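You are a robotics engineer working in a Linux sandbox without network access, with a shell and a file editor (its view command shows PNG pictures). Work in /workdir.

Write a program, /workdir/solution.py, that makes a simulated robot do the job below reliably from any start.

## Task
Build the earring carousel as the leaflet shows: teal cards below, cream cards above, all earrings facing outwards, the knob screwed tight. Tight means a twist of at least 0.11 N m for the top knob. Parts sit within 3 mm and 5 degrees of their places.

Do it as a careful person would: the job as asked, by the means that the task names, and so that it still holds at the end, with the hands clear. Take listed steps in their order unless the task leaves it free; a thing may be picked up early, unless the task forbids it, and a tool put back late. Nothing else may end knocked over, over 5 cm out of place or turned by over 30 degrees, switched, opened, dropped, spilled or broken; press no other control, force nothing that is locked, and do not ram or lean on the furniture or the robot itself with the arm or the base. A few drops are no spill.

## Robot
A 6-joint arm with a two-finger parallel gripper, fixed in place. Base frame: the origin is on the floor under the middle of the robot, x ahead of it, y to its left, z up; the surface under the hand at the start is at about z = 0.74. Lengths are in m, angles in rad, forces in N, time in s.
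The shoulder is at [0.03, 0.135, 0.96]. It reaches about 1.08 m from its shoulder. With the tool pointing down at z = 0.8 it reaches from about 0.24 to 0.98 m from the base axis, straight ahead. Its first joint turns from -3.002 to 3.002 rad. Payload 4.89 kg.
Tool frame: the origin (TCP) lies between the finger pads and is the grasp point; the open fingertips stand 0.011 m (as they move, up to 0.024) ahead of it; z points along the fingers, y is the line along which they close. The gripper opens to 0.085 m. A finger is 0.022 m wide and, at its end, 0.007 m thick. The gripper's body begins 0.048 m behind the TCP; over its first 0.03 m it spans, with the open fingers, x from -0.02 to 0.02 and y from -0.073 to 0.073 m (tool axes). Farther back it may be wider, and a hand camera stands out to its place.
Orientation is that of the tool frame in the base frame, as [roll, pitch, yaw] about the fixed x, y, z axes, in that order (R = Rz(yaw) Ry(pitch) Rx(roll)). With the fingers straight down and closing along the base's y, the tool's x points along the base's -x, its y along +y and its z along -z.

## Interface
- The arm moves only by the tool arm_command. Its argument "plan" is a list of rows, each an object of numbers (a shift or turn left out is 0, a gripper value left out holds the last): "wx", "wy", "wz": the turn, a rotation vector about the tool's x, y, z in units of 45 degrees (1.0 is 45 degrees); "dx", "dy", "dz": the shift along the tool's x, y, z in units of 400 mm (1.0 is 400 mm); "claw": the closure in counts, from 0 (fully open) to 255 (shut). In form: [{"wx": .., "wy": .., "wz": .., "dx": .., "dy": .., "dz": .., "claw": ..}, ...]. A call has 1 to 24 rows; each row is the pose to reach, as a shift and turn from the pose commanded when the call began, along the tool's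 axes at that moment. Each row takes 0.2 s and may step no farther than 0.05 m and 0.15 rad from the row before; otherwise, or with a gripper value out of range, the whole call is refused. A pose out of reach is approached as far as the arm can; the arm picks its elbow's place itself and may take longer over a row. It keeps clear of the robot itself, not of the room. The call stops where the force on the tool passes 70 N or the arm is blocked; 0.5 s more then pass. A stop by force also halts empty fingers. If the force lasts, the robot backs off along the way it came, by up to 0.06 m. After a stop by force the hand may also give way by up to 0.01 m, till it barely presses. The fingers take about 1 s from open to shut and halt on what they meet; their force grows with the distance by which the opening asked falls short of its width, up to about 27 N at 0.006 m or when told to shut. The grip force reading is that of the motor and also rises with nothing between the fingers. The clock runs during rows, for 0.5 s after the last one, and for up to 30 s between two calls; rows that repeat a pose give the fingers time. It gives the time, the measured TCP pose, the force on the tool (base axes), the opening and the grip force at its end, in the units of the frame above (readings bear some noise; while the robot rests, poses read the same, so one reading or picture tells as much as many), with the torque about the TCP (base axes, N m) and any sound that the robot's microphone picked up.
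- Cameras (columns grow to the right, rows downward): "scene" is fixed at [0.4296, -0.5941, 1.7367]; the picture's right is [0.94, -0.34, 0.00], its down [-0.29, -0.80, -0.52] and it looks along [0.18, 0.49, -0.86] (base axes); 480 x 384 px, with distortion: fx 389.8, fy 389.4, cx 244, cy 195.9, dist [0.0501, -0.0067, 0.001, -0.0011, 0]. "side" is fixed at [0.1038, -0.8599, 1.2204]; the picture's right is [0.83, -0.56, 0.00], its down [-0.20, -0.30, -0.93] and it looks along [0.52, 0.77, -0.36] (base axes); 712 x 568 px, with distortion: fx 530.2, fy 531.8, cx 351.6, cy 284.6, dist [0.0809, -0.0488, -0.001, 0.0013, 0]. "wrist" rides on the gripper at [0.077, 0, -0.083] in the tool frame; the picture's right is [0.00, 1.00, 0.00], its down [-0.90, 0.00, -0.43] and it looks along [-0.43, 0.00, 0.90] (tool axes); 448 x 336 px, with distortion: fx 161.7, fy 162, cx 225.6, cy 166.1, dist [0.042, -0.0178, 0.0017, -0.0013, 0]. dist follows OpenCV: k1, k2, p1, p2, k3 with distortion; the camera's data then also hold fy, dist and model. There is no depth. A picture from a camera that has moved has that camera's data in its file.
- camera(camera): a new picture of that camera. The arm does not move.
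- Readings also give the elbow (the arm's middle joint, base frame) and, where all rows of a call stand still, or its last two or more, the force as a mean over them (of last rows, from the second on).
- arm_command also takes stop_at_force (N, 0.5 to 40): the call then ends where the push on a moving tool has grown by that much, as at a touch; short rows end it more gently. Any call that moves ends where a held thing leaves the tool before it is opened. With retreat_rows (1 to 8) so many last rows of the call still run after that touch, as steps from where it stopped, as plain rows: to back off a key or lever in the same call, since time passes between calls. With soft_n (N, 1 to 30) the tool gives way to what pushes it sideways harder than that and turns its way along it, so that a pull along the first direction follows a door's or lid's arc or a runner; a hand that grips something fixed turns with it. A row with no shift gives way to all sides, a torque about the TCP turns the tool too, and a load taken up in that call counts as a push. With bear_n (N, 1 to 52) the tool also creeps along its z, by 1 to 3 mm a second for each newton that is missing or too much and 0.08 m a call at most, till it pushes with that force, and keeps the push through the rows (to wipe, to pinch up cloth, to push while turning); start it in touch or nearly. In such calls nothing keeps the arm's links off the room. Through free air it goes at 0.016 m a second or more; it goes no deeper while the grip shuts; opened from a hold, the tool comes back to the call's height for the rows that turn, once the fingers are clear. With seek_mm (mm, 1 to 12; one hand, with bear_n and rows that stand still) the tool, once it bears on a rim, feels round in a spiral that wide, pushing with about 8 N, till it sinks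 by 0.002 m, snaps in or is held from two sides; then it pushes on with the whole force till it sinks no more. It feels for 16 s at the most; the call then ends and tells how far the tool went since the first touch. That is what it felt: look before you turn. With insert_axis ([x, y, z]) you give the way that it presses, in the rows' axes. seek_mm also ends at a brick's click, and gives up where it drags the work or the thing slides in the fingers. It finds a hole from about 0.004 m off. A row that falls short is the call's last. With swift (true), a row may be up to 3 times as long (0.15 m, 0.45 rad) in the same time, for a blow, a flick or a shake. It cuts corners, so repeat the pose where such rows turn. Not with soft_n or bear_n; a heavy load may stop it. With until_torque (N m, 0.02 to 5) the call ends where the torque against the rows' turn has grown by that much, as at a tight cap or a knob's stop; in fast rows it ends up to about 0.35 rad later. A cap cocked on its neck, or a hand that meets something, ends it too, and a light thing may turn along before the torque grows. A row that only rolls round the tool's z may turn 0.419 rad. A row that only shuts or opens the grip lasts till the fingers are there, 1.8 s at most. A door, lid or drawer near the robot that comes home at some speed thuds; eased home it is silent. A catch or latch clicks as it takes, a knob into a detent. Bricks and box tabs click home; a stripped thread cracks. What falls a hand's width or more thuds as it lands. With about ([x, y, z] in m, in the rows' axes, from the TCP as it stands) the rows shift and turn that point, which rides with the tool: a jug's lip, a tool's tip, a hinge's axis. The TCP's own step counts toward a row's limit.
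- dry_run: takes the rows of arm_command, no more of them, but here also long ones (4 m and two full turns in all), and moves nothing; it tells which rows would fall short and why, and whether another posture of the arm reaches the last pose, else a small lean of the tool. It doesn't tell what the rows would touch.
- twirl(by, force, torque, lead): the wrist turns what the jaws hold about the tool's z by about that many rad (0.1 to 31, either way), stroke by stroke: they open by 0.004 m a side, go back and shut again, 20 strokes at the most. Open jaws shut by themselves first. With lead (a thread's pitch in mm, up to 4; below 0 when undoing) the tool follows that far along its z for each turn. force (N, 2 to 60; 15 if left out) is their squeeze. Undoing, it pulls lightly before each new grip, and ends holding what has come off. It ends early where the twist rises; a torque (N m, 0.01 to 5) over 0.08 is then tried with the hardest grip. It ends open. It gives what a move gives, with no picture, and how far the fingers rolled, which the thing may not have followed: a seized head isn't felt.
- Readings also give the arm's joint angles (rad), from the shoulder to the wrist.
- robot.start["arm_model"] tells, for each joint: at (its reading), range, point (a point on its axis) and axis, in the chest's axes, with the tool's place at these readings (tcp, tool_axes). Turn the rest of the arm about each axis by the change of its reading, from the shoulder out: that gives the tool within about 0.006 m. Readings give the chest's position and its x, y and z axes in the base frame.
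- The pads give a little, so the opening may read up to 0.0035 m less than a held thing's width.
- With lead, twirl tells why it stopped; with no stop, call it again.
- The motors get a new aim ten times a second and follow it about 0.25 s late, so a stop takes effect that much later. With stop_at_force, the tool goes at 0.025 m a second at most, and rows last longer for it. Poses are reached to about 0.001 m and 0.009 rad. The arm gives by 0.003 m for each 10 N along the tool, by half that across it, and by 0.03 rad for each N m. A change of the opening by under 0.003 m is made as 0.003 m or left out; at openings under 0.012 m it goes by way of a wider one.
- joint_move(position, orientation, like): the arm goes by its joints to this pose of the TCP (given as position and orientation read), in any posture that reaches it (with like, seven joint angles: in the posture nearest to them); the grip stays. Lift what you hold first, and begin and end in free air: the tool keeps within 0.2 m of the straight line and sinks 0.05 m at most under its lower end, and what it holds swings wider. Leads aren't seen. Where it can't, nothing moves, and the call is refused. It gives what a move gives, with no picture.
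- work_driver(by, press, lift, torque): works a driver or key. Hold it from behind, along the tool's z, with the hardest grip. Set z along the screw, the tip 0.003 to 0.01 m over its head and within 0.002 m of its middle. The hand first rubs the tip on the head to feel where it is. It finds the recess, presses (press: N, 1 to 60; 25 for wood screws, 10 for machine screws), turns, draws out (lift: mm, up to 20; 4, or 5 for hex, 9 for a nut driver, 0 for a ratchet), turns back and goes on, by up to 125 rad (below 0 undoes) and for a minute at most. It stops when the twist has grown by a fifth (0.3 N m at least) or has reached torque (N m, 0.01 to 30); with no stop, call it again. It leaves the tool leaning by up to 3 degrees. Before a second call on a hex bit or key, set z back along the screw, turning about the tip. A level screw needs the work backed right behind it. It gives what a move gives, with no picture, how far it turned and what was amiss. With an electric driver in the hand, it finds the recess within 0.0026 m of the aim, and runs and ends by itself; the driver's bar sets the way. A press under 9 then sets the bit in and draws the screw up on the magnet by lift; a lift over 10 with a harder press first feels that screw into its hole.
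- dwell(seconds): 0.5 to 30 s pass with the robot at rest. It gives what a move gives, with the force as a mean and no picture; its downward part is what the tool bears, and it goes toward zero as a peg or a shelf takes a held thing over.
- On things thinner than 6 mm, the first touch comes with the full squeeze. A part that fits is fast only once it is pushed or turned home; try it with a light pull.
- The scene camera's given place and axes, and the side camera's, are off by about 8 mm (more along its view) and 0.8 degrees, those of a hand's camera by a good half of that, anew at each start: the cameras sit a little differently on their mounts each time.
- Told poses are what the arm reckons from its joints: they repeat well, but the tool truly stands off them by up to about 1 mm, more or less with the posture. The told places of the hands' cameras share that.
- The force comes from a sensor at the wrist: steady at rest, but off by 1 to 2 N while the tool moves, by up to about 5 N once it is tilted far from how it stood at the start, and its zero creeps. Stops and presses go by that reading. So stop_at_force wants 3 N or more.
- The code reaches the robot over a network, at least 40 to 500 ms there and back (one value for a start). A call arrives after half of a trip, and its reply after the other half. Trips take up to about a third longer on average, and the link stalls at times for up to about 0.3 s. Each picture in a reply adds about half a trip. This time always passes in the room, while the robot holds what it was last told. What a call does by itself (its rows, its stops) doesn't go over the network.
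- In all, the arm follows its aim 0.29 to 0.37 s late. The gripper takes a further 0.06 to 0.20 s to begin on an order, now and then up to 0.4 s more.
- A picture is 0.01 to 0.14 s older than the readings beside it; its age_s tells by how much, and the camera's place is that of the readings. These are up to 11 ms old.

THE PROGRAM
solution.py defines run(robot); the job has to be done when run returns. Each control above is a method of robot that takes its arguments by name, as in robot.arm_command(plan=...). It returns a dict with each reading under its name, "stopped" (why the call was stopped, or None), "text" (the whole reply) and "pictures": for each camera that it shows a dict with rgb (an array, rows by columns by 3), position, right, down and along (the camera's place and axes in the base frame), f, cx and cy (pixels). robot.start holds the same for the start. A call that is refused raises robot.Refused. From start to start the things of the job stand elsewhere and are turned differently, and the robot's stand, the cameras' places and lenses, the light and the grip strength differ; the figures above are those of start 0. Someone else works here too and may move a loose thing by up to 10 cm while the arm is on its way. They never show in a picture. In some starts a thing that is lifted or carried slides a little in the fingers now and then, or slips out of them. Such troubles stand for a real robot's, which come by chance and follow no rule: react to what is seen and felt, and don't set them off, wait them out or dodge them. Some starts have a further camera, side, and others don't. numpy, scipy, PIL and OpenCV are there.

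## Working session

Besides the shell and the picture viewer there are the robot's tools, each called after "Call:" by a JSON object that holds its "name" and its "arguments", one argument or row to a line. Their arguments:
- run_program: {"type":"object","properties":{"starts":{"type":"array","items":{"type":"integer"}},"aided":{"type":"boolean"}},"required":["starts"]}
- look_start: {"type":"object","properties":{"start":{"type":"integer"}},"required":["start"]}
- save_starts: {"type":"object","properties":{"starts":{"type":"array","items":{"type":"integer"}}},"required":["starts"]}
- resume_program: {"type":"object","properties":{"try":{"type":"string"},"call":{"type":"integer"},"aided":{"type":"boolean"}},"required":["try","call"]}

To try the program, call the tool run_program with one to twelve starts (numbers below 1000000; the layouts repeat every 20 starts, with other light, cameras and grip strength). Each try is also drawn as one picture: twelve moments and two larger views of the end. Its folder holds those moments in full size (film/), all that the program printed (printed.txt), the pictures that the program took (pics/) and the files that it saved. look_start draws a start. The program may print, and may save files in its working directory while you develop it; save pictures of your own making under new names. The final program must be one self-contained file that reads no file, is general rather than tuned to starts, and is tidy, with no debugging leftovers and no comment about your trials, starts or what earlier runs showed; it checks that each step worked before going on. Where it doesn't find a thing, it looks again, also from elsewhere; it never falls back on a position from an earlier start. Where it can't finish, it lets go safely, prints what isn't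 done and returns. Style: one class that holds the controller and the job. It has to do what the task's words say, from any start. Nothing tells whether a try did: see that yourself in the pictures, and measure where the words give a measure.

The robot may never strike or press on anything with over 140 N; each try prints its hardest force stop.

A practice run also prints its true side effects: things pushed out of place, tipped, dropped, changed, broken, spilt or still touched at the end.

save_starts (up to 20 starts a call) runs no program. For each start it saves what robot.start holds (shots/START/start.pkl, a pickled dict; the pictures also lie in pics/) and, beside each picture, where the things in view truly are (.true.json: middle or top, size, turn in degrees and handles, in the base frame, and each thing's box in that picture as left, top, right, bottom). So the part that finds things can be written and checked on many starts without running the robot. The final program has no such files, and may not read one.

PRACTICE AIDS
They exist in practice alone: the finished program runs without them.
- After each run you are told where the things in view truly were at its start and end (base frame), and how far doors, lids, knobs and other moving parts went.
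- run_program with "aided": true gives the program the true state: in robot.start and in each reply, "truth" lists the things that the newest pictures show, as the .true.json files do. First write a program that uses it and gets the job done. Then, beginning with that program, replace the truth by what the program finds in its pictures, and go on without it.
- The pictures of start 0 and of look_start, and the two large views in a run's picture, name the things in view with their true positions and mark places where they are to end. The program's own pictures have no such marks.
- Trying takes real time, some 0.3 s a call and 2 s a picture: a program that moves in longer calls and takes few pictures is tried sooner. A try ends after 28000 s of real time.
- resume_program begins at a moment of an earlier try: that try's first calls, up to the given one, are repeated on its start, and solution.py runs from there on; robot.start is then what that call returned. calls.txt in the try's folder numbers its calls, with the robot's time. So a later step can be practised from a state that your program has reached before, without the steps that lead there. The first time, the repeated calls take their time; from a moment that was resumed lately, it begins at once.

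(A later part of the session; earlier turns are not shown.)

```bash
cd /workdir; cat src/c_arm.py
```

```text
# ------------------------------------------------------------------------------------------------ the robot and its job

UPPER_ARM, FOREARM, WRIST_ASIDE, WRIST_LINK, WRIST_TO_TCP = 0.425, 0.392, 0.127, 0.1, 0.242
LINK_RADIUS = 0.05
ROLL_LIMIT = 2.9
# The higher the upper arm rises, the less it can swing before it meets the robot's body: rises, and their limits.
SWING_RIGHT = (0.64, 0.77, 1.02, 1.6, 1.7), (-2.5, -2.05, -1.75, -1.75, -1.65)
SWING_LEFT = (1.7, 1.8), (1.7, 0.5)
LEVEL = 55 * DEG
CAMERA_MOUNT = shift(0.077, 0, -0.083) @ turn(y=-25.5 * DEG) @ turn(z=QUARTER)
TABLE_HEIGHT = 0.74
TALLEST = 0.34
PEDESTAL = np.array([0.19, 0.19, 0.8])
ROWS_PER_CALL = 24
ROW_TURN = 0.125
ROW_KEYS = ("dx", "dy", "dz", "wx", "wy", "wz")
ROW_UNITS = np.array([0.4, 0.4, 0.4, np.pi / 4, np.pi / 4, np.pi / 4])
ROOM = 20 * MM
HOVER = 40 * MM
SPARE = 18 * MM
TILTS = np.array([0, 15, -15, 30, -30, 40, -40, 48]) * DEG
WIDE_TILTS = np.array([0, 25, -25, 45, -45, 60, -60, 70, -70]) * DEG
PUSH_TILTS = np.array([0, 20, -20, 42, -42]) * DEG
YAWS = np.arange(16) * np.pi / 8
ATTEMPTS = 8
PRESS_DEPTH = 3 * MM
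FOOTHOLD, RUN_UP, STROKE = 10 * MM, 55 * MM, 70 * MM
TIGHT = 0.16
# How far a pose may be off along and about its axes: on the table, a card in its slot, and between the pads.
LOOSE = np.array([10 * MM, 10 * MM, 0, 0, 0, 5 * DEG])
SLACK = np.array([0.3 * MM, 1 * MM, 0.5 * MM, 0.5 * DEG, 1 * DEG, 0.5 * DEG])
SLIDE = np.array([0.3 * MM, 0.3 * MM, 3 * MM, 0, 0.5 * DEG, 5 * DEG])
SKID = np.array([3 * MM, 0.3 * MM, 3 * MM, 0, 2 * DEG, 5 * DEG])
# Where to try next, in mm, when a part lands on a rim.
ROUND_OFFSETS = [(0, 0)] * 2 + [(r * np.cos(a), r * np.sin(a)) for r in (1.3, 3.2) for a in np.arange(0, 6, 1.05) + r]
CARD_OFFSETS = sorted(product((0, -1.9, 1.9), 1.5 * np.arange(-5, 6)), key=lambda at: np.abs(at) @ [2.7, 1])[:25]


class CarouselBuilder:
    """Controls the arm, keeps track of the things on the table and builds the carousel."""

    def __init__(self, robot):
        self.robot = robot
        self.reading = robot.start
        self.shoulder = np.add(robot.start["chest position"], robot.start["arm_model"]["point"][0])
        self.aim = self.tool()
        self.opening = FULL_OPENING
        self.mount = CAMERA_MOUNT
        self.gains = white_balance(pinhole(robot.start["pictures"]["wrist"]))
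        self.last_view = None
        self.table = TABLE_HEIGHT
        self.things = []
        self.missed, self.poked = [], []
        self.edge, self.edge_length = shift(-1, 0, TABLE_HEIGHT) @ turn(z=np.pi), 0.0
        self.clutter_gap = np.zeros(MAP_SIZE)
        self.clutter_top = np.full(MAP_SIZE, TABLE_HEIGHT + TALLEST)
        self.held = None
        self.in_hand = None

    # -------------------------------------------------------------------------------------------- the arm

    def tool(self):
        """The measured pose of the tool."""
        rotation = Rotation.from_euler("xyz", self.reading["orientation"]).as_rotvec()
        return shift(*self.reading["position"]) @ turn(*rotation)

    def wrist(self, pose):
        """The wrist at a tool pose: its place from the shoulder, the arm's swing, its link's way and its roll."""
        place = pose[:3, 3] - WRIST_TO_TCP * pose[:3, 2] - self.shoulder
        swing = np.arctan2(place[1], place[0]) - np.arcsin(min(WRIST_ASIDE / np.hypot(*place[:2]), 1))
        link = np.cross(pose[:3, 2], turn(z=swing)[:3, 1])
        return place, swing, link, np.arctan2(link @ pose[:3, 1], -link @ pose[:3, 0])

    def links(self, pose):
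        """The arm at a tool pose: points along its links, its stretch and its wrist's roll. None if out of reach."""
        wrist, swing, link, roll = self.wrist(pose)
        ahead, left, up = turn(z=swing)[:3, :3].T
        bend = wrist - WRIST_LINK * unit(link)
        end = bend - WRIST_ASIDE * left
        span = np.linalg.norm(end)
        if not (np.hypot(*wrist[:2]) > 0.27 and np.linalg.norm(link) > 0.24 and 0.2 < span < 0.806):
            return None
        rise = np.arctan2(end[2], end @ ahead) + np.arccos((UPPER_ARM ** 2 + span ** 2 - FOREARM ** 2)
                                                           / (2 * UPPER_ARM * span))
        elbow = UPPER_ARM * (np.cos(rise) * ahead + np.sin(rise) * up)
        forearm = end - elbow
        nod = np.arctan2(forearm @ ahead, forearm[2]) % (2 * np.pi) + np.arctan2(link[2], link @ ahead)
        if not (-1.0 < nod < 4.68 and np.interp(rise, *SWING_RIGHT) < swing < np.interp(rise, *SWING_LEFT)):
            return None
        bones = [(0.135 * left, elbow + 0.135 * left), (elbow, end), (end - 0.03 * left, bend),
                 (bend - 0.03 * unit(link), wrist), (wrist - 0.03 * pose[:3, 2], wrist + 0.04 * pose[:3, 2])]
        bones = [np.linspace(a, b, int(np.linalg.norm(b - a) / 0.02) + 2) + self.shoulder for a, b in bones]
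        hand = apply(pose, [np.zeros(3), CAMERA_MOUNT[:3, 3]])
        if min(cdist(hand, np.vstack(bones[:2])).min(), cdist(hand[:, :2], [self.shoulder[:2]]).min() - 0.03) < 0.14:
            return None
        return SimpleNamespace(points=np.vstack(bones), span=span, roll=roll, fold=-pose[:3, 2] @ left)

    def can_reach(self, pose):
        """Whether the arm can take a pose. A hand that lies nearly level must also be able to tip there on the spot."""
        if any(apart(pose, other, 3) < 0.05 and pose[:3, 2] @ other[:3, 2] > 0.9 for other in self.missed):
            return False
        shares = (1, 0.85, 0.7, 0.5, 0.3) if leaning(pose @ DOWN) > LEVEL else (1,)
        postures = (self.links(self.less_tipped(pose, share)) for share in shares)
        return all(posture and abs(posture.roll) < ROLL_LIMIT for posture in postures)

    def less_tipped(self, pose, share):
        return self.from_polar(self.polar(pose) * [1, 1, 1, 1, share, share]) if share < 1 else pose

    def plan_for(self, poses):
        """The rows that lead to these poses from the one last commanded. A turn may go on past the half."""
        steps = [step_between(self.aim, pose) for pose in poses]
        for before, step in zip(steps, steps[1:]):
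            if np.linalg.norm(step[3:] - before[3:]) > np.pi:
                step[3:] -= 2 * np.pi * unit(step[3:])
        return [dict(zip(ROW_KEYS, (step / ROW_UNITS).tolist())) for step in steps]

    def drive(self, poses, openings=None, retrace=True, **options):
        """Runs the tool through these poses, one a row. Returns whether it went all the way without a touch."""
        rows = [(pose, opening) for a, b, opening in zip([self.aim] + poses, poses, openings or [None] * len(poses))
                for pose in between(a, b, 48 * MM, 0.14)]
        for first in range(0, len(rows), ROWS_PER_CALL):
            batch, widths = map(list, zip(*rows[first:first + ROWS_PER_CALL]))
            plan = self.plan_for(batch)
            for row, opening in zip(plan, widths):
                if opening is not None:
                    self.opening, row["claw"] = opening, round(255 * (1 - opening / FULL_OPENING))
            self.reading = self.robot.arm_command(plan=plan, **options)
            stop = self.reading["stopped"]
            if stop and "as much as was asked" in stop:
                self.aim = nearest_on([self.aim] + batch, self.tool())
                return False
            if stop:
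                self.aim = self.tool()
                raise RuntimeError(f"the arm {stop}")
            trail, self.aim = [self.aim] + batch, batch[-1]
            if self.held and not self.gripping(self.held):
                raise RuntimeError(f"the {self.held.name} has left the fingers")
            error = step_between(self.aim, self.tool())
            if np.linalg.norm(error[:3]) > 15 * MM or np.linalg.norm(error[3:]) > 4 * DEG:
                self.aim = self.tool()
                if retrace:
                    self.missed.append(poses[-1])
                    reached = np.argmin([separation(self.aim, pose) for pose in trail[1:]])
                    self.drive(trail[reached::-1], retrace=False)
                raise RuntimeError("the arm did not get where it was sent")
            if not options and len(batch) > 3:
                # The commanded pose is only known by adding up the steps, so it is kept near the measured one.
                self.aim = self.aim @ nudge(error * np.where(np.abs(error) > [1.3 * MM] * 3 + [9e-3] * 3, 0.7, 0.2))
        return True

    def gripping(self, thing):
        """Whether the fingers stand about as far apart as they do on this thing."""
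        return abs(self.reading["width"] - thing.model.width) < max(thing.model.width / 3, MM)

    def glide(self, target, stride=20 * MM, **options):
        """Moves in a straight line. Returns whether it went all the way."""
        return self.drive(between(self.aim, target, stride, ROW_TURN), **options)

    def rise(self, height, stride=20 * MM):
        self.glide(shift(z=height) @ self.aim, stride)

    def set_opening(self, opening):
        self.drive([self.aim] * 3, [opening] * 3)

    def within_reach(self, pose):
        """The pose, drawn towards the middle of the arm's reach or stood more upright as far as it has to be."""
        if self.links(pose):
            return pose
        distance, bearing = self.polar(pose)[:2]
        outward = np.array([4 * MM * np.sign(0.55 - distance), 0, 0, 0, 0, 0])
        forward = -np.sign(bearing) * 6 * MM / distance * np.array([0, 1, 0, 1, 0, 0])
        for k in range(1, 75):
            for option in (self.from_polar(self.polar(pose) + k * outward), self.less_tipped(pose, max(1 - k / 50, 0)),
                           self.from_polar(self.polar(pose) + k * forward)):
                if self.links(option):
                    return option
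        return pose

    def polar(self, pose):
        """A pose as distance and bearing from the first joint, height, yaw as the wrist counts it, and lean."""
        x, y = pose[:2, 3] - self.shoulder[:2]
        axis = np.cross(pose[:3, 2], [0, 0, 1])
        lean = unit(axis) * np.arctan2(np.linalg.norm(axis), -pose[2, 2])
        _, swing, _, roll = self.wrist(pose)
        yaw = swing - roll + wrap(heading(turn(*-lean) @ pose @ DOWN) - swing + roll)
        return np.r_[np.hypot(x, y), np.arctan2(y, x), pose[2, 3], yaw, apply(turn(z=-yaw), lean)[:2]]

    def from_polar(self, point):
        distance, bearing, z, yaw, *lean = point
        x, y = self.shoulder[:2] + distance * np.array([np.cos(bearing), np.sin(bearing)])
        return shift(x, y, z) @ turn(z=yaw) @ turn(*lean) @ DOWN

    def along(self, corners, stride):
        """Poses along a path that is straight between polar corners, eased at both ends."""
        points = resample(corners, np.arange(len(corners)), np.linspace(0, len(corners) - 1, 4 * len(corners) + 20))
        fine = [self.within_reach(self.from_polar(point)) for point in points]
        steps = np.array([step_between(a, b) for a, b in zip(fine, fine[1:])])
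        rows = np.r_[0, np.cumsum(np.maximum(np.linalg.norm(steps[:, :3], axis=1) / stride,
                                             np.linalg.norm(steps[:, 3:], axis=1) / ROW_TURN) + 1e-9)]
        count = int(rows[-1]) + 3
        pace = np.cumsum(np.minimum(1, 0.4 * np.minimum(np.arange(1, count + 1), np.arange(count, 0, -1))))
        paced = resample(points, rows, pace / pace[-1] * rows[-1])
        return [self.within_reach(self.from_polar(point)) for point in paced]

    def route(self, thing, start, end):
        """A level path for a thing between two points: over bare table, in easy reach and clear of the edge."""
        room = np.minimum(self.room(thing), 1.05 - np.linalg.norm(MAP_POINTS - self.shoulder[:2], axis=-1))
        cost = (1 + 10 * np.maximum(1 - room / (thing.model.radius + 2.5 * ROOM), 0) ** 2
                + 15 * (self.beyond_edge(MAP_POINTS) < min(self.beyond_edge(start), self.beyond_edge(end)) - ROOM))
        if thing is not self.held:
            cost += 200 * np.maximum(1 - room / thing.model.extent, 0)
        return cheapest_path(cost, start[:2], end[:2])

    def stations(self, origin, target):
        """Polar points of the way between two poses, before heights are chosen. A load keeps over bare table."""
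        start, end = self.polar(origin), self.polar(target)
        turning = np.linalg.norm((end - start)[3:])
        for pose in origin, target:
            if leaning(pose @ DOWN) > LEVEL and turning > 0.3 and apart(origin, target) > MM:
                via = self.less_tipped(pose, 0.3)
                return np.vstack([self.stations(origin, via), self.stations(via, target)])
        shares = np.linspace(0, 1, int(max(apart(origin, target) / 0.015, turning / 0.15)) + 3)
        points = resample([start, end], [0, 1], shares)
        if self.held and apart(origin, target) > 30 * MM:
            centre = apply(self.in_hand, self.held.model.centre)
            path = self.route(self.held, apply(origin, centre), apply(target, centre))
            lengths = lengths_along(path)
            points[:, 3:] = resample([start[3:], end[3:]], [0.1, 0.9], shares)
            for point, place in zip(points, resample(path, lengths, shares * lengths[-1])):
                x, y = place - self.from_polar(point)[:2, :3] @ centre - self.shoulder[:2]
                point[:2] = np.hypot(x, y), np.arctan2(y, x)
        return points

    def rehearse(self, path):
        """Has the robot check a path without moving. The end of one that it can't follow is shunned from then on."""
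        poses = path[::-(len(path) // ROWS_PER_CALL + 1)][::-1]
        report = self.robot.dry_run(plan=self.plan_for(poses)).get("would fall short") or ""
        rows = [int(row) for row in re.findall(r"\d+", report.split("(")[0])]
        if len(rows) > 2 or len(poses) in rows:
            self.missed.append(path[-1])
            raise RuntimeError("the arm can't get there")

    def travel(self, target, opening=None):
        """Goes to the target, on the way no higher than it takes to keep clear."""
        opening = self.opening if opening is None else opening
        widest, obstacles = max(self.opening, opening), self.obstacles(self.held)
        ends = [(pose, self.gaps(pose, width, obstacles, loaded=True))
                for pose, width in ((self.aim, self.opening), (target, opening))]
        points = self.stations(self.aim, target)
        for point in points[1:-1]:
            pose = self.from_polar(point)
            least = np.minimum(np.minimum(*(gaps - MM + 0.15 * separation(pose, end) for end, gaps in ends)), 15 * MM)
            for point[2] in np.arange(point[2], max(point[2] + MM, self.table + 0.5), 10 * MM):
                if np.all(self.gaps(self.within_reach(self.from_polar(point)), widest, obstacles, loaded=True) > least):
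                    break
        heights = ndimage.maximum_filter1d(points[:, 2], 3)
        points[:, 2] = np.minimum(np.maximum.accumulate(heights), np.maximum.accumulate(heights[::-1])[::-1])
        corners = np.vstack([self.polar(self.aim), points, self.polar(target)])
        path = self.along(corners, (35 if self.held else 45) * MM) + [target]
        self.rehearse(path)
        clear = np.argmax([pose[2, 3] > points[0, 2] - 10 * MM for pose in path])
        self.drive(path, [self.opening] * clear + [opening] * (len(path) - clear))

    # -------------------------------------------------------------------------------------------- keeping clear

    def obstacles(self, but=None):
        points = [apply(thing.pose, thing.model.skin) for thing in self.things if thing is not but]
        return cKDTree(np.vstack(points + [np.zeros((1, 3))]))

    def beyond_edge(self, points):
        """How far points lie beyond the table's near edge."""
        return (points[..., :2] - self.edge[:2, 3]) @ self.edge[:2, 0]

    def table_top(self):
        """The cells of the map that lie on the table and under no clutter."""
        sideways = np.abs((MAP_POINTS - self.edge[:2, 3]) @ self.edge[:2, 1])
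        return (self.clutter_gap > 0) & (self.beyond_edge(MAP_POINTS) < 0) & (sideways < self.edge_length / 2)

    def room(self, but=None):
        """For each cell of the map, how far it is to anything but bare table; below zero inside such a thing."""
        bare = self.table_top()
        for thing in self.things:
            if thing is not but:
                bare &= ~hull_of(apply(thing.pose, thing.model.skin))
        return depth_within(bare)

    def gaps(self, pose, opening, obstacles, loaded=False):
        """Margins at a pose: of reach; fingers, hand, arm and load to the things; all to furniture and clutter."""
        posture, hand = self.links(pose), hand_shape(round(opening / MM))
        arm = posture.points if posture else apply(pose, [[0, 0, -WRIST_TO_TCP]])
        # Fingertips may come close to what a part stands on, so they count as a little higher than they are.
        fingers, body = apply(pose, hand.fingers) + [0, 0, 6 * MM], apply(pose, hand.body)
        load = body[:1]
        if loaded and self.held:
            load = apply(pose @ self.in_hand, self.held.model.skin[::3])
            load = np.vstack([load, load - [0, 0, self.held.model.sag]])

        def to_things(points, radius=0.0):
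            return obstacles.query(points, distance_upper_bound=ROOM + radius)[0].min() - radius

        def to_furniture(points, radius=0.0):
            to_table = apply(inverse(self.edge), points)[:, ::2].max(axis=1)
            return np.minimum(to_table, (np.abs(points) - PEDESTAL).max(axis=1)).min() - radius

        def to_clutter(points, radius=0.0):
            cells = cells_of(points)
            return np.maximum(self.clutter_gap[cells], points[:, 2] - self.clutter_top[cells]).min() - radius

        whole = np.vstack([fingers, body, load])
        return np.minimum(ROOM, [1 if posture else -1,
                                 to_things(fingers), to_things(body), to_things(arm, LINK_RADIUS), to_things(load),
                                 *(min(to(whole), to(arm, LINK_RADIUS)) for to in (to_furniture, to_clutter))])

    def effort(self, pose, opening, obstacles, leeway=0.0):
        """How awkward a pose is; infinite if it can't be taken. Clutter is mapped too large: leeway allows for it."""
        if not self.can_reach(pose):
            return np.inf
        gaps, posture = self.gaps(pose, opening, obstacles), self.links(pose)
        if min(gaps[:-1].min(), gaps[-1] + leeway) < 4 * MM:
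            return np.inf
        return (2 * np.sum((1 - gaps / ROOM) ** 2) + 0.3 * max(abs(posture.roll) - 2, 0)
                + 10 * max(0.33 - posture.span, 0, posture.span - 0.77, posture.fold - 0.65))

    def detour(self, pose):
        """A small cost for the way from where the hand is."""
        change = np.abs(self.polar(pose) - self.polar(self.aim))
        return 0.06 * change[3] + 0.3 * change[:3].sum()
```

```bash
cd /workdir; sed -n 1,300p src/e_job.py
```

```text
    # -------------------------------------------------------------------------------------------- handling

    def grips(self, thing):
        """Ways to hold a thing, as (tool pose in its frame, lean). Its axis runs through the ends of the pads."""
        model, card = thing.model, "card" in thing.name
        hand = hand_shape(round((model.width + SPARE) / MM))
        points, own = np.vstack([hand.fingers, hand.body]), cKDTree(model.skin)
        frame, hold, least, yaws, tilts = np.eye(4), model.hold, 0.0, [-QUARTER, QUARTER] if card else YAWS, TILTS
        if not card and leaning(thing.pose) > 40 * DEG:
            # A part that has tipped over is taken across its waist, from just above what it lies on.
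            waist, ground = apply(thing.pose, [0, 0, model.waist]), apply(thing.pose, model.skin)[:, 2].min()
            frame = inverse(thing.pose) @ shift(*waist[:2], ground) @ turn(z=np.arctan2(*thing.pose[1::-1, 2]))
            hold, least, tilts = 2 * MM, waist[2] - ground, WIDE_TILTS
            yaws = YAWS if leaning(thing.pose) > 175 * DEG else [0, np.pi]
        for yaw, tilt in product(yaws, tilts):
            height = max(hold + 12 * MM * np.cos(tilt) + 11 * MM * abs(np.sin(tilt)), least)
            grip = frame @ hand_at([0, 0, height], yaw, tilt) @ shift(z=12 * MM - fingertip(model.width))
            if own.query(apply(grip, points), distance_upper_bound=ROOM)[0].min() > 4 * MM:
                yield grip, tilt

    def approach(self, thing, distance):
        """The shift from a grip to where the hand comes from: above, but along a card's face or an overhanging disc."""
        axis, way = thing.pose[:3, 2], np.array([0.0, 0.0, 1.0])
        if "tier" in thing.name and axis[2] < 0:
            way = unit(way - axis[2] * axis)
        return shift(*distance * (axis if "card" in thing.name else way))

    def choose_grip(self, thing, goals, liking, leeway=0.0):
        """The easiest grip to take a thing and bring it to one of the goals, as (cost, grip, goal's index)."""
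        obstacles, efforts = self.obstacles(thing), {}

        def effort(pose, opening):
            key = tuple(pose[:3].round(3).ravel())
            if key not in efforts:
                free = self.can_reach(shift(z=HOVER) @ pose)
                efforts[key] = self.effort(pose, opening, obstacles, leeway) if free else np.inf
            return efforts[key]

        best = np.inf, None, None
        for grip, tilt in self.grips(thing):
            cost, start = liking(tilt), thing.pose @ grip
            if cost < best[0]:
                cost += effort(start, self.opening_for(thing)) + self.detour(start)
            if cost < best[0] and leaning(thing.pose) > 10 * DEG:
                cost += effort(self.approach(thing, HOVER) @ start, self.opening_for(thing))
            for index, goal in enumerate(goals if cost < best[0] else []):
                end = goal @ grip
                if abs(end[2, 1]) < 0.2 and end[2, 2] < -0.3:
                    total = cost + effort(end, self.opening_for(thing, True)) + 3 * max(end[2, 2] + 0.65, 0)
                    total += 0.06 * abs(self.polar(end)[3] - self.polar(start)[3])
                    if total < best[0]:
                        best = total, grip, index
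        return best

    def opening_for(self, thing, placing=False):
        """How wide the fingers are before a grip, or after it. Round a card in a tier there is little room."""
        narrow = "card" in thing.name and (placing or thing.base and "tier" in thing.base.name)
        return 13 * MM if narrow else thing.model.width + SPARE

    def grasp(self, thing, grip):
        """Closes the fingers on a thing. One that stands upright is measured on the way down."""
        if grip is None:
            raise RuntimeError(f"there is no clear way to take the {thing.name}")
        views, card, standing = [], "card" in thing.name, self.stands(thing)
        for height in [HOVER] if card else [3.5 * HOVER, HOVER]:
            self.travel(self.within_reach(self.approach(thing, height) @ thing.pose @ grip), self.opening_for(thing))
            if standing:
                views.append(self.snap())
                measured = self.bearer(thing)
                measured.lost |= not self.measure(measured, views, LOOSE / 10 if thing.base else LOOSE, 0.4)
            for other in self.things:
                if other.lost:
                    raise RuntimeError(f"the {other.name} is not where it was")
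        self.glide(self.approach(thing, HOVER - 8 * MM) @ thing.pose @ grip)
        arrived = self.glide(thing.pose @ grip, 5 * MM, stop_at_force=6)
        if arrived:
            self.set_opening(0.0)
        if not (arrived and self.gripping(thing)):
            thing.lost = True
            self.set_opening(self.opening_for(thing))
            self.glide(self.approach(thing, HOVER) @ self.aim)
            raise RuntimeError(f"the fingers did not close on the {thing.name}")

    def pick(self, thing, grip):
        """Takes a thing and lifts it clear."""
        self.grasp(thing, grip)
        source, base, stood = thing.pose, thing.base, self.stands(thing)
        self.held, self.in_hand, thing.base = thing, centred(inverse(self.tool()) @ source), None
        self.rise(SLOT_DEPTH + thing.model.sag + 5 * MM if "card" in thing.name else HOVER, 8 * MM)
        if stood and "card" not in thing.name:
            self.check_hold(self.snap())
            if self.held_height(source) < HOVER - 6 * MM and base is None:
                self.set_down(source)
                raise RuntimeError(f"the {thing.name} slid in the fingers")

    def check_hold(self, view):
        """Measures how an upright held part sits between the pads, in case it has slid or turned."""
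        thing, start = self.held, self.held.pose
        across = start[:3, :3].T @ view.tool[:3, 1]
        contact = start @ shift(z=(thing.model.hold + thing.model.height) / 2)
        contact = contact @ turn(z=np.arctan2(-across[0], across[1]))
        best = self.fit([thing], [view], np.zeros(6), (2,))[1] + 2, start
        sags = np.arange(0, min(thing.model.height - thing.model.hold, 30 * MM), 6 * MM)
        # Only a tier's outline is wide enough to tell a slide along the pads from one downwards.
        for aside, sag in product([0, -4 * MM, 4 * MM] if "tier" in thing.name else [0], sags):
            thing.pose = shift(*aside * contact[:3, 0]) @ shift(z=-sag) @ start
            motion, confirmed, expected = self.fit([thing], [view], SKID if aside else SLIDE, (6, 3, 2, 2), contact)
            merit, least = (confirmed / 1.2 - 3, 0.25) if aside else (confirmed, 0.4)
            if merit > best[0] and confirmed > least * expected:
                best = merit, motion @ thing.pose
            if confirmed > 0.85 * expected:
                break
        # A small change in height is more likely an error of sight than a slide.
        rise = best[1][2, 3] - start[2, 3]
        thing.pose = shift(z=-rise * (rise > -1.5 * MM)) @ best[1]
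        self.in_hand = inverse(view.tool) @ thing.pose

    def holding_at(self, pose, height=0.0):
        """The tool's pose that puts the held thing at a height above a pose."""
        return shift(z=height) @ pose @ inverse(self.in_hand)

    def held_height(self, pose):
        return (self.tool() @ self.in_hand)[2, 3] - pose[2, 3]

    def let_go(self, pose, base):
        thing, self.held = self.held, None
        thing.pose, thing.base = pose, base
        self.set_opening(self.opening_for(thing, True))
        self.rise(HOVER)

    def free_spots(self, thing):
        """Roomy points on the bare table in easy reach, the best first. Being near the thing counts a little."""
        points, room = MAP_POINTS[::10, ::10].reshape(-1, 2), self.room(thing)[::10, ::10].ravel()
        merit = (np.minimum(room, 0.15) - 0.3 * np.abs(np.linalg.norm(points - self.shoulder[:2], axis=1) - 0.55)
                 - 0.1 * np.linalg.norm(points - thing.pose[:2, 3], axis=1))
        return [[*point, self.table] for point in points[np.argsort(-merit)[:30:10]]]

    def set_down(self, pose):
        """Lowers the held thing to a pose until it or the fingers touch, and lets go."""
        target = self.holding_at(pose)
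        if apart(self.aim, target) > 3 * MM or abs(leaning(self.aim) - leaning(target)) > 3 * DEG:
            self.travel(self.holding_at(pose, self.held.model.sag + 12 * MM))
        self.glide(self.holding_at(pose, -2 * MM), 3 * MM, stop_at_force=4)
        self.let_go(pose, None)

    def hover_over(self, carrier, seat, height):
        """Brings the held thing over its seat and measures both afresh. Returns the seat's pose as seen from there."""
        for attempt in range(3):
            self.travel(self.holding_at(carrier.pose @ seat, height))
            view = self.snap()
            if "card" not in self.held.name:
                self.check_hold(view)
            centre = carrier.pose[:3, 3]
            if self.measure(carrier, [view], LOOSE / 10, 0.27):
                goal = carrier.pose @ seat
                self.displace(carrier, shift(*centre - carrier.pose[:3, 3]))
                return goal
            self.find_again(self.bearer(carrier))
        raise RuntimeError(f"the {carrier.name} can't be made out")

    def feel_for_hole(self):
        """Bears on a rim and feels round in a spiral. Returns whether the held thing has sunk, or was in already."""
        height = self.tool()[2, 3]
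        self.reading = self.robot.arm_command(plan=[{"dz": 0.0}] * 2, bear_n=6, seek_mm=4)
        self.aim = self.tool()
        inside = self.aim[2, 3] < height - 2 * MM or "two sides" in (self.reading["stopped"] or "")
        return inside and self.gripping(self.held)

    def enter(self, carrier, seat, rim, depth, offsets, force):
        """Lowers the held thing until it is so deep past a rim, whose height over the seat is given.

        Where it lands on the rim, it is measured again and tried a little aside; where it gets part way in, it is
        tried round that place with a firmer push. Returns where it is heading.
        """
        hover, queue, landings, level = rim + self.held.model.sag + 5 * MM, list(offsets), [], np.inf
        while queue and len(landings) < 30:
            offset, push = queue.pop(0), force if level == np.inf else force + 2
            goal = self.hover_over(carrier, seat, hover) @ shift(*np.multiply(offset, MM))
            if self.glide(self.holding_at(goal, rim + 3 * MM), 4 * MM, stop_at_force=force + 2):
                self.glide(self.holding_at(goal, rim - depth - 4 * MM), 1.6 * MM, stop_at_force=push)
            landings.append((self.tool()[2, 3], offset))
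            (lowest, place), (highest, _) = min(landings), max(landings)
            if landings[-1][0] < max(self.holding_at(goal, rim)[2, 3], highest) - depth:
                return goal
            if self.held.name == "knob" and self.feel_for_hole():
                return goal
            if lowest < min(highest, level) - 2 * MM:
                level, queue = lowest, [tuple(place + 0.7 * np.array(near)) for near in offsets]
            self.rise(hover - self.held_height(goal))
        raise RuntimeError(f"the {self.held.name} does not go in")

    def slot_in(self, carrier, seat):
        """Puts the held card into a slot of a rack or tier."""
        goal = self.enter(carrier, seat, SLOT_DEPTH, 5 * MM, CARD_OFFSETS, 3)
        self.glide(self.holding_at(goal, 0.5 * MM), 2 * MM, stop_at_force=5)
        self.let_go(carrier.pose @ seat, carrier)

    # -------------------------------------------------------------------------------------------- awkward things

    def move_part(self, thing, leeway):
        """Puts a part on an open place, as nearly upright as one grip allows. Returns whether a grip was found."""
        yaws, lean, stood = [turn(z=yaw) for yaw in YAWS[::2]], leaning(thing.pose), self.stands(thing)
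        choices = [yaws + [yaw @ turn(x=np.pi) for yaw in yaws if thing.name in ("ring", "spacer")]]
        if lean > 40 * DEG:
            roll = np.arctan2(thing.pose[2, 1], -thing.pose[2, 0])
            if "tier" in thing.name:
                # Set down on its rim, a tier settles upright. Failing that, its hub is turned towards the robot.
                choices += [[yaw @ turn(y=rest * DEG) @ turn(z=roll) for yaw in yaws] for rest in (20, 35)]
                choices.append([turn(z=yaw) @ turn(y=lean) @ turn(z=roll) for yaw in np.pi + TILTS[:5]])
            else:
                choices.append([yaw @ turn(y=QUARTER) @ turn(z=roll + more) for yaw in yaws for more in YAWS])
        for attitudes in choices:
            goals = [resting(thing.model, turn(z=np.arctan2(spot[1], spot[0])) @ attitude, spot)
                     for spot in self.free_spots(thing) for attitude in attitudes]
            raised = [shift(z=10 * MM) @ goal for goal in goals]
            _, grip, index = self.choose_grip(thing, raised, lambda tilt: 0.0, leeway)
            if grip is not None:
                self.pick(thing, grip)
                self.set_down(goals[index])
                thing.lost = not stood
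                return True
        return False

    def rack_seats(self, card):
        """The empty slots of both racks as (rack, seat), with the card facing either way."""
        return [(rack, seat @ turn(z=yaw)) for rack in self.things if rack.name == "rack"
                for seat in self.free_seats(rack, card) for yaw in (0, np.pi)]

    def move_card(self, card, leeway):
        """Stands a card in a rack. Returns whether a grip was found."""
        seats = [(rack, seat) for rack, seat in self.rack_seats(card) if apart(card.pose, rack.pose @ seat) > 20 * MM]
        _, grip, index = self.choose_grip(card, [rack.pose @ seat for rack, seat in seats], abs, leeway)
        if grip is not None:
            self.pick(card, grip)
            self.slot_in(*seats[index])
        return grip is not None

    def lay_flat(self):
        """Lays the held card on the open table, face up, by leaning it back on its lower edge."""
        card = self.held
        goals = [resting(card.model, turn(z=yaw) @ turn(y=-35 * DEG), spot)
                 for spot in self.free_spots(card) for yaw in YAWS]
        obstacles = self.obstacles(card)
        self.set_down(min(goals, key=lambda goal: self.effort(self.holding_at(goal), 30 * MM, obstacles)
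                          + self.detour(self.holding_at(goal))))
        card.lost = True

    def drag(self, card, motions, spots):
        """Presses the shut fingers on a spot of a card and takes it through as many motions as there is room for.

        Returns whether any spot served.
        """
        obstacles, best = self.obstacles(card), (np.inf, [])
        for tilt, spot, yaw in product(PUSH_TILTS, spots, YAWS + np.arctan2(*card.pose[1::-1, 2])):
            start = pointing_at(apply(card.pose, spot) + [0, 0, MM], yaw, tilt)
            path = [motion @ start for motion in motions]
            cost = 30 * np.linalg.norm(spot - spots[0]) + 4 * abs(tilt) + self.detour(start)
            if cost - len(path) / 2 < best[0] and self.can_reach(shift(z=HOVER) @ start):
                efforts = (self.effort(pose, 0.0, obstacles, 20 * MM) for pose in path[::3])
                efforts = list(takewhile(np.isfinite, efforts))
                path = path[:3 * len(efforts)]
                if len(path) >= min(5, len(motions)):
                    best = min(best, (cost + np.mean(efforts) - len(path) / 2, path), key=lambda option: option[0])
        path = best[1]
        if path:
            self.travel(shift(z=HOVER / 2) @ path[0], 0.0)
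            lowest = apply(path[0], hand_shape(0).fingers)[:, 2].min()
            self.glide(shift(z=self.table - lowest) @ path[0], 3 * MM, stop_at_force=3)
            level = shift(z=self.aim[2, 3] - path[0][2, 3] - PRESS_DEPTH)
            self.drive([level @ path[0]] * 2, stop_at_force=20)
            self.drive([level @ pose for pose in path], stop_at_force=12)
            card.pose = self.aim @ inverse(level @ path[0]) @ card.pose
            self.rise(HOVER, 8 * MM)
        return bool(path)

    def shove(self, card, points, spots):
        """Slides a card along a level path."""
        lengths = lengths_along(points)
        places = resample(points, lengths, np.linspace(0, lengths[-1], int(lengths[-1] / (4 * MM)) + 2))[:72]
        return self.drag(card, [shift(*place - places[0]) for place in places], spots)

    def swivel(self, card, angle, spots):
        """Turns a flat card. It is kept sliding in small circles, so that it takes little twist."""
        centre, angles = middle(card), np.linspace(0, angle, int(abs(angle) / 0.03) + 5)
        circling = [10 * MM * np.array([np.cos(0.4 * k) - 1, np.sin(0.4 * k), 0]) for k in range(len(angles))]
        motions = [shift(*centre + aside) @ turn(z=yaw) @ shift(*-centre) for yaw, aside in zip(angles, circling)]
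        return self.drag(card, motions, spots)

    def strokes(self, thing):
        """Level strokes against a thing's rim, as (cost, fingertip's frame), the most promising first."""
        obstacles, room, skin = self.obstacles(thing), self.room(thing), apply(thing.pose, thing.model.skin)
        found = []
        for bearing in YAWS:
            way = turn(z=bearing)[:3, 0]
            swept = [skin + way * run + [0, 0, MM] for run in np.arange(5, 50, 8) * MM]
            rubbing = np.isfinite(obstacles.query(swept, distance_upper_bound=3 * MM)[0]).sum(axis=1).mean()
            end = middle(thing) + STROKE * way
            cost = rubbing / 8 - min(room[cells_of(end)], 50 * MM) / (25 * MM)
            cost += 20 * max(np.linalg.norm((end - self.shoulder)[:2]) - 0.85, 0)
```

```bash
cd /workdir; sed -n 301,580p src/e_job.py
```

```text
            if self.beyond_edge(end) > -30 * MM:
                continue
            for aside, depth in product(np.linspace(-0.9, 0.9, 7) * thing.model.radius, (9 * MM, 4 * MM)):
                frame = shift(*middle(thing)[:2]) @ turn(z=bearing) @ shift(y=aside)
                band = apply(inverse(frame), skin)
                band = band[np.abs(band[:, 1]) < 6 * MM]
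                if len(band):
                    rim = band[band[:, 0] < band[:, 0].min() + 4 * MM]
                    frame = frame @ shift(rim[:, 0].min(), 0, max(rim[:, 2].max() - depth, self.table))
                    tried = sum(separation(frame, other) < 25 * MM for other in self.poked)
                    found.append((cost + 1.7 * abs(aside) / thing.model.radius + 4 * MM / depth + 2 * tried, frame))
        return sorted(found, key=lambda stroke: stroke[0])

    def poke(self, thing):
        """Pushes a thing by its rim with the shut fingers, the way that frees it best. Returns whether it could."""
        obstacles, own, hand = self.obstacles(thing), cKDTree(apply(thing.pose, thing.model.skin)), hand_shape(0)

        def clear(pose, others, points):
            return others.query(apply(pose, points), distance_upper_bound=ROOM)[0].min() > 2.5 * MM

        def passable(pose):
            return clear(pose, obstacles, hand.fingers) and np.isfinite(self.effort(pose, 0.0, obstacles, 20 * MM))

        best = np.inf, None, None
        for (cost, frame), tilt, yaw in product(self.strokes(thing), PUSH_TILTS, YAWS[::4]):
            cost += 2 * abs(tilt)
            if cost < best[0]:
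                path = [frame @ pointing_at([run, 0, 0], yaw, tilt) for run in np.arange(-20 * MM, STROKE, 8 * MM)]
                beside = clear(path[0], own, np.vstack([hand.fingers, hand.body]))
                path = list(takewhile(passable, path)) if beside else []
                if len(path) > 3 and passable(shift(z=HOVER / 2) @ path[0]):
                    cost += 3 - len(path) / 4 + self.detour(path[0])
                    best = min(best, (cost, frame, path), key=lambda option: option[0])
        _, frame, path = best
        if path:
            self.poked.append(frame)
            self.travel(shift(z=HOVER / 2) @ path[0], 0.0)
            self.glide(path[0], 3 * MM, stop_at_force=3)
            self.glide(self.aim @ inverse(path[0]) @ path[-1], 4 * MM, stop_at_force=5)
            thing.pose, thing.lost = shift(*(self.aim - frame)[:2, 3]) @ thing.pose, True
            self.glide(shift(*-4 * MM * frame[:3, 0]) @ self.aim)
            self.rise(HOVER)
        return bool(path)

    def overhang(self, card, goals, liking):
        """The best pose for a flat card with its top over the table's edge, to be taken to one of the goals from."""
        def cost(pose):
            card.pose = pose
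            return self.choose_grip(card, goals, liking)[0]

        tipped = turn(y=QUARTER) @ turn(z=np.pi * (card.pose[2, 0] > 0))
        lying = resting(card.model, tipped, [0, 0, MM])
        start, room, best = card.pose, self.room(card), (np.inf, None)
        places = [self.edge @ shift(-FOOTHOLD, y) for y in np.arange(-0.475, 0.48, 0.025) * self.edge_length]
        places = [place for place in places if room[cells_of(apply(place, [-0.075, 0, 0]))] > 0.06]
        for skew, place in product(np.array([0, 15, -15]) * DEG, sorted(places, key=lambda place: apart(place, start))):
            total = 2 * apart(place, start) + 6 * abs(skew)
            for error in -7 * DEG, 7 * DEG:
                total += cost(place @ turn(z=skew + error) @ lying) / 2 if total < best[0] else np.inf
            best = min(best, (total, place @ turn(z=skew) @ lying), key=lambda option: option[0])
        card.pose = start
        return best[1]

    def slide_card(self, card, goals, liking):
        """Slides a card that can't be gripped: into the open, up to the table's edge, and at last part way over it."""
        if apply(card.pose, card.model.skin)[:, 2].max() > self.table + 7 * MM:
            return self.poke(card)
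        goal = self.overhang(card, goals, liking)
        if goal is None:
            goals = [rack.pose @ seat for rack, seat in self.rack_seats(card)]
            goal = self.overhang(card, goals, liking)
        spots = [np.array([0, y, z]) * MM for y in (0, -16, 16) for z in (34, 20, 48, 9, 59)]
        for _ in range(12 if goal is not None else 0):
            start, end = card.pose, apply(goal, card.model.centre)
            angle = wrap(np.arctan2(*goal[1::-1, 2]) - np.arctan2(*card.pose[1::-1, 2]))
            if np.linalg.norm(end - middle(card)) > RUN_UP + 25 * MM:
                moved = self.shove(card, self.route(card, middle(card), end - RUN_UP * self.edge[:3, 0]), spots)
            elif abs(angle) > 7 * DEG:
                moved = self.swivel(card, angle, spots)
            else:
                moved = self.shove(card, np.array([middle(card), end])[:, :2], spots[1:2])
            if moved:
                planned = separation(start, card.pose)
                card.lost = not self.measure(card, [self.look_at([card], 0.2)])
                self.find_lost()
                if self.choose_grip(card, goals, liking)[1] is not None:
                    return True
            if not moved or separation(start, card.pose) < 0.3 * planned - 5 * MM:
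                return self.poke(card)
        return False

    def fetch(self, thing, carrier, seats, liking):
        """Picks a thing up for one of a carrier's seats and returns that seat. Where no grip serves, moves it first."""
        for _ in range(8):
            self.find_lost()
            goals, card = [carrier.pose @ seat for seat in seats], "card" in thing.name
            for leeway in 0.0, 30 * MM:
                if card or self.stands(thing):
                    _, grip, index = self.choose_grip(thing, goals, liking, leeway)
                    if grip is not None:
                        self.pick(thing, grip)
                        return seats[index]
                if self.move_card(thing, leeway) if card else self.move_part(thing, leeway):
                    break
            else:
                if thing.base or not (self.slide_card(thing, goals, liking) if card else self.poke(thing)):
                    break
        raise RuntimeError(f"there is no clear way to take the {thing.name}")

    def recover(self):
        """Empties the hand and brings it into free air after a setback."""
        thing = self.held
        if thing and self.gripping(thing):
            foot = self.named("foot")
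            threaded = apart(self.aim @ self.in_hand, foot.pose) < 15 * MM
            self.rise(max(SLOT_DEPTH, threaded * (foot.model.height + HOVER - self.held_height(foot.pose))), 8 * MM)
            if "card" in thing.name:
                self.lay_flat()
            else:
                self.set_down(shift(*self.free_spots(thing)[0]) @ turn(z=heading(self.aim @ self.in_hand)))
                thing.lost = True
        else:
            if thing:
                self.held, thing.pose, thing.lost = None, self.aim @ self.in_hand, True
            self.set_opening(min(self.reading["width"] + SPARE, FULL_OPENING))
            if self.can_reach(shift(z=HOVER) @ self.aim):
                self.rise(HOVER)

    # -------------------------------------------------------------------------------------------- the job

    def check_seated(self, thing):
        """Looks at a part that should be in its place. If it is not seen there, it counts as lost."""
        views = []
        for _ in range(3):
            views.append(self.look_at([thing], 0.2 + 0.8 * thing.model.radius, views))
            self.measure(self.bearer(thing), views[-1:])
            if "tier" in thing.name:
                self.measure(thing, views[-1:], LOOSE * [0.03, 0.03, 0, 0, 0, 1])
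            spread = SLACK if "card" in thing.name else [0.3 * MM, 0.3 * MM, 5 * MM, 0, 0, 0]
            motion, confirmed, expected = self.fit([thing], views[-1:], spread, (6, 3, 2, 2))
            off = step_between(thing.pose, motion @ thing.pose)
            in_place = np.linalg.norm(off[:3]) < 3 * MM and np.linalg.norm(off[3:]) < 5 * DEG
            if in_place and confirmed > 0.4 * expected + 4:
                return views[-1]
        thing.lost, thing.done = True, False
        raise RuntimeError(f"the {thing.name} is not seen in its place")

    def stack(self, name):
        """Threads a part onto the rod and lowers it all the way. The tiers' pockets are set parallel."""
        self.find_lost()
        thing, foot = self.named(name), self.named("foot")
        yaws = YAWS
        if name == "small tier":
            yaws = heading(self.named("large tier").pose) - heading(foot.pose) + QUARTER * np.arange(4)
        seats = [shift(z=SEAT_HEIGHT[name]) @ turn(z=yaw) for yaw in yaws]
        off = min((step_between(foot.pose @ seat, thing.pose) for seat in seats), key=lambda step: abs(step[5]))
        if thing.base is foot and abs(off[2]) < 2 * MM and (name != "small tier" or abs(off[5]) < 2 * DEG):
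            thing.pose = foot.pose @ shift(z=SEAT_HEIGHT[name]) @ turn(z=heading(thing.pose) - heading(foot.pose))
        else:
            seat = self.fetch(thing, foot, seats, lambda tilt: 0.5 * abs(tilt - 5 * DEG))
            goal = self.enter(foot, seat, foot.model.height - SEAT_HEIGHT[name], STUD_LENGTH + 4 * MM, ROUND_OFFSETS, 8)
            for _ in range(3):
                self.glide(self.holding_at(goal, -1 * MM), 10 * MM, stop_at_force=10)
                if self.held_height(goal) < 2.5 * MM:
                    break
            self.let_go(foot.pose @ seat, foot)
        self.check_seated(thing)

    def screw_knob(self):
        """Sets the knob on the stud and turns it tight."""
        def straight(tilt):
            return np.inf if tilt else 0.0

        self.find_lost()
        knob, foot = self.named("knob"), self.named("foot")
        seats = [shift(z=SEAT_HEIGHT["knob"]) @ turn(z=yaw) for yaw in YAWS]
        if knob.base is foot:
            self.grasp(knob, self.choose_grip(knob, [knob.pose], straight)[1])
        else:
            self.enter(foot, self.fetch(knob, foot, seats, straight), foot.model.height - SEAT_HEIGHT["knob"], 4 * MM,
                       ROUND_OFFSETS, 4)
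        self.held, knob.pose, knob.base = None, foot.pose @ seats[0], foot
        stops = 0
        for _ in range(8):
            self.reading = self.robot.twirl(by=25, force=15, torque=TIGHT, lead=1.0)
            self.aim, self.opening = self.tool(), self.reading["width"]
            stops += "torque asked" in (self.reading["stopped"] or "")
            if stops == 2:
                break
        else:
            knob.lost = True
            raise RuntimeError("the knob does not get tight")
        self.rise(HOVER)
        self.check_seated(knob)

    def read_card(self, card):
        """Looks at the front of a card in a slot. Returns whether it stands on its feet rather than on its head."""
        sides = []
        for card.pose in card.pose, card.pose @ turn(z=np.pi):
            face = self.face(card, self.check_seated(card))
            sides.append((pattern(face), card.pose, face))
            if pattern(face) > PRINTED:
                break
        _, card.pose, face = max(sides, key=lambda side: side[0])
        if correlation(face[::-1, ::-1], card.face) > max(correlation(face, card.face) + 0.1, 0.3):
            return False
        card.face = face if card.base.name == "rack" else card.face
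        return True

    def hang_card(self, colour, tier_name):
        """Moves one card of a colour into a free pocket of a tier, earrings outwards."""
        def hanging():
            return card.base is tier and card.pose[:2, 0] @ (card.pose - tier.pose)[:2, 3] > 0

        self.find_lost()
        tier = self.named(tier_name)
        cards = [thing for thing in self.things if thing.name == f"{colour} card" and not thing.done]
        if not cards:
            raise RuntimeError(f"no {colour} card is left")
        card = max(cards, key=lambda card: (card.base is None or card.base.name != "rack", np.hypot(*card.pose[:2, 3])))
        for _ in range(4):
            if card.base and not self.read_card(card):
                self.pick(card, self.choose_grip(card, [card.pose], abs, 30 * MM)[1])
                self.lay_flat()
            elif hanging():
                card.done = True
                return
            seat = self.fetch(card, tier, self.free_seats(tier, card), lambda tilt: abs(tilt - 30 * DEG) / 2)
            self.slot_in(tier, seat)
        raise RuntimeError(f"the {colour} card does not hang right")

    def review(self, colour, tier_name):
        """Looks over a tier's cards once more, and hangs again any that has come out."""
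        for card in self.things:
            if card.name == f"{colour} card":
                if card.done:
                    self.check_seated(card)
                else:
                    self.hang_card(colour, tier_name)

    def build(self):
        teal, cream = ("teal", "large tier"), ("cream", "small tier")
        steps = [("finding the parts", self.survey),
                 ("the ring", partial(self.stack, "ring")),
                 ("the large tier", partial(self.stack, "large tier")),
                 *[(f"teal card {k + 1}", partial(self.hang_card, *teal)) for k in range(4)],
                 ("the spacer", partial(self.stack, "spacer")),
                 ("the check of the teal cards", partial(self.review, *teal)),
                 ("the small tier", partial(self.stack, "small tier")),
                 ("the knob", self.screw_knob),
                 *[(f"cream card {k + 1}", partial(self.hang_card, *cream)) for k in range(4)],
                 ("the check of the cream cards", partial(self.review, *cream))]
        while steps and self.persist(*steps[0]):
            steps.pop(0)
        self.persist("clearing the hand", self.recover)
        print("Not done: " + ", ".join(name for name, _ in steps) if steps else "The carousel is built.")

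    def persist(self, name, step):
        """Tries a step until it has worked, recovering from each setback. Returns whether it has."""
        for attempt in range(ATTEMPTS):
            try:
                if attempt:
                    self.recover()
                step()
                return True
            except Exception as trouble:
                print(f"Setback at {name}: {trouble}.")
        return False


def run(robot):
    CarouselBuilder(robot).build()
```

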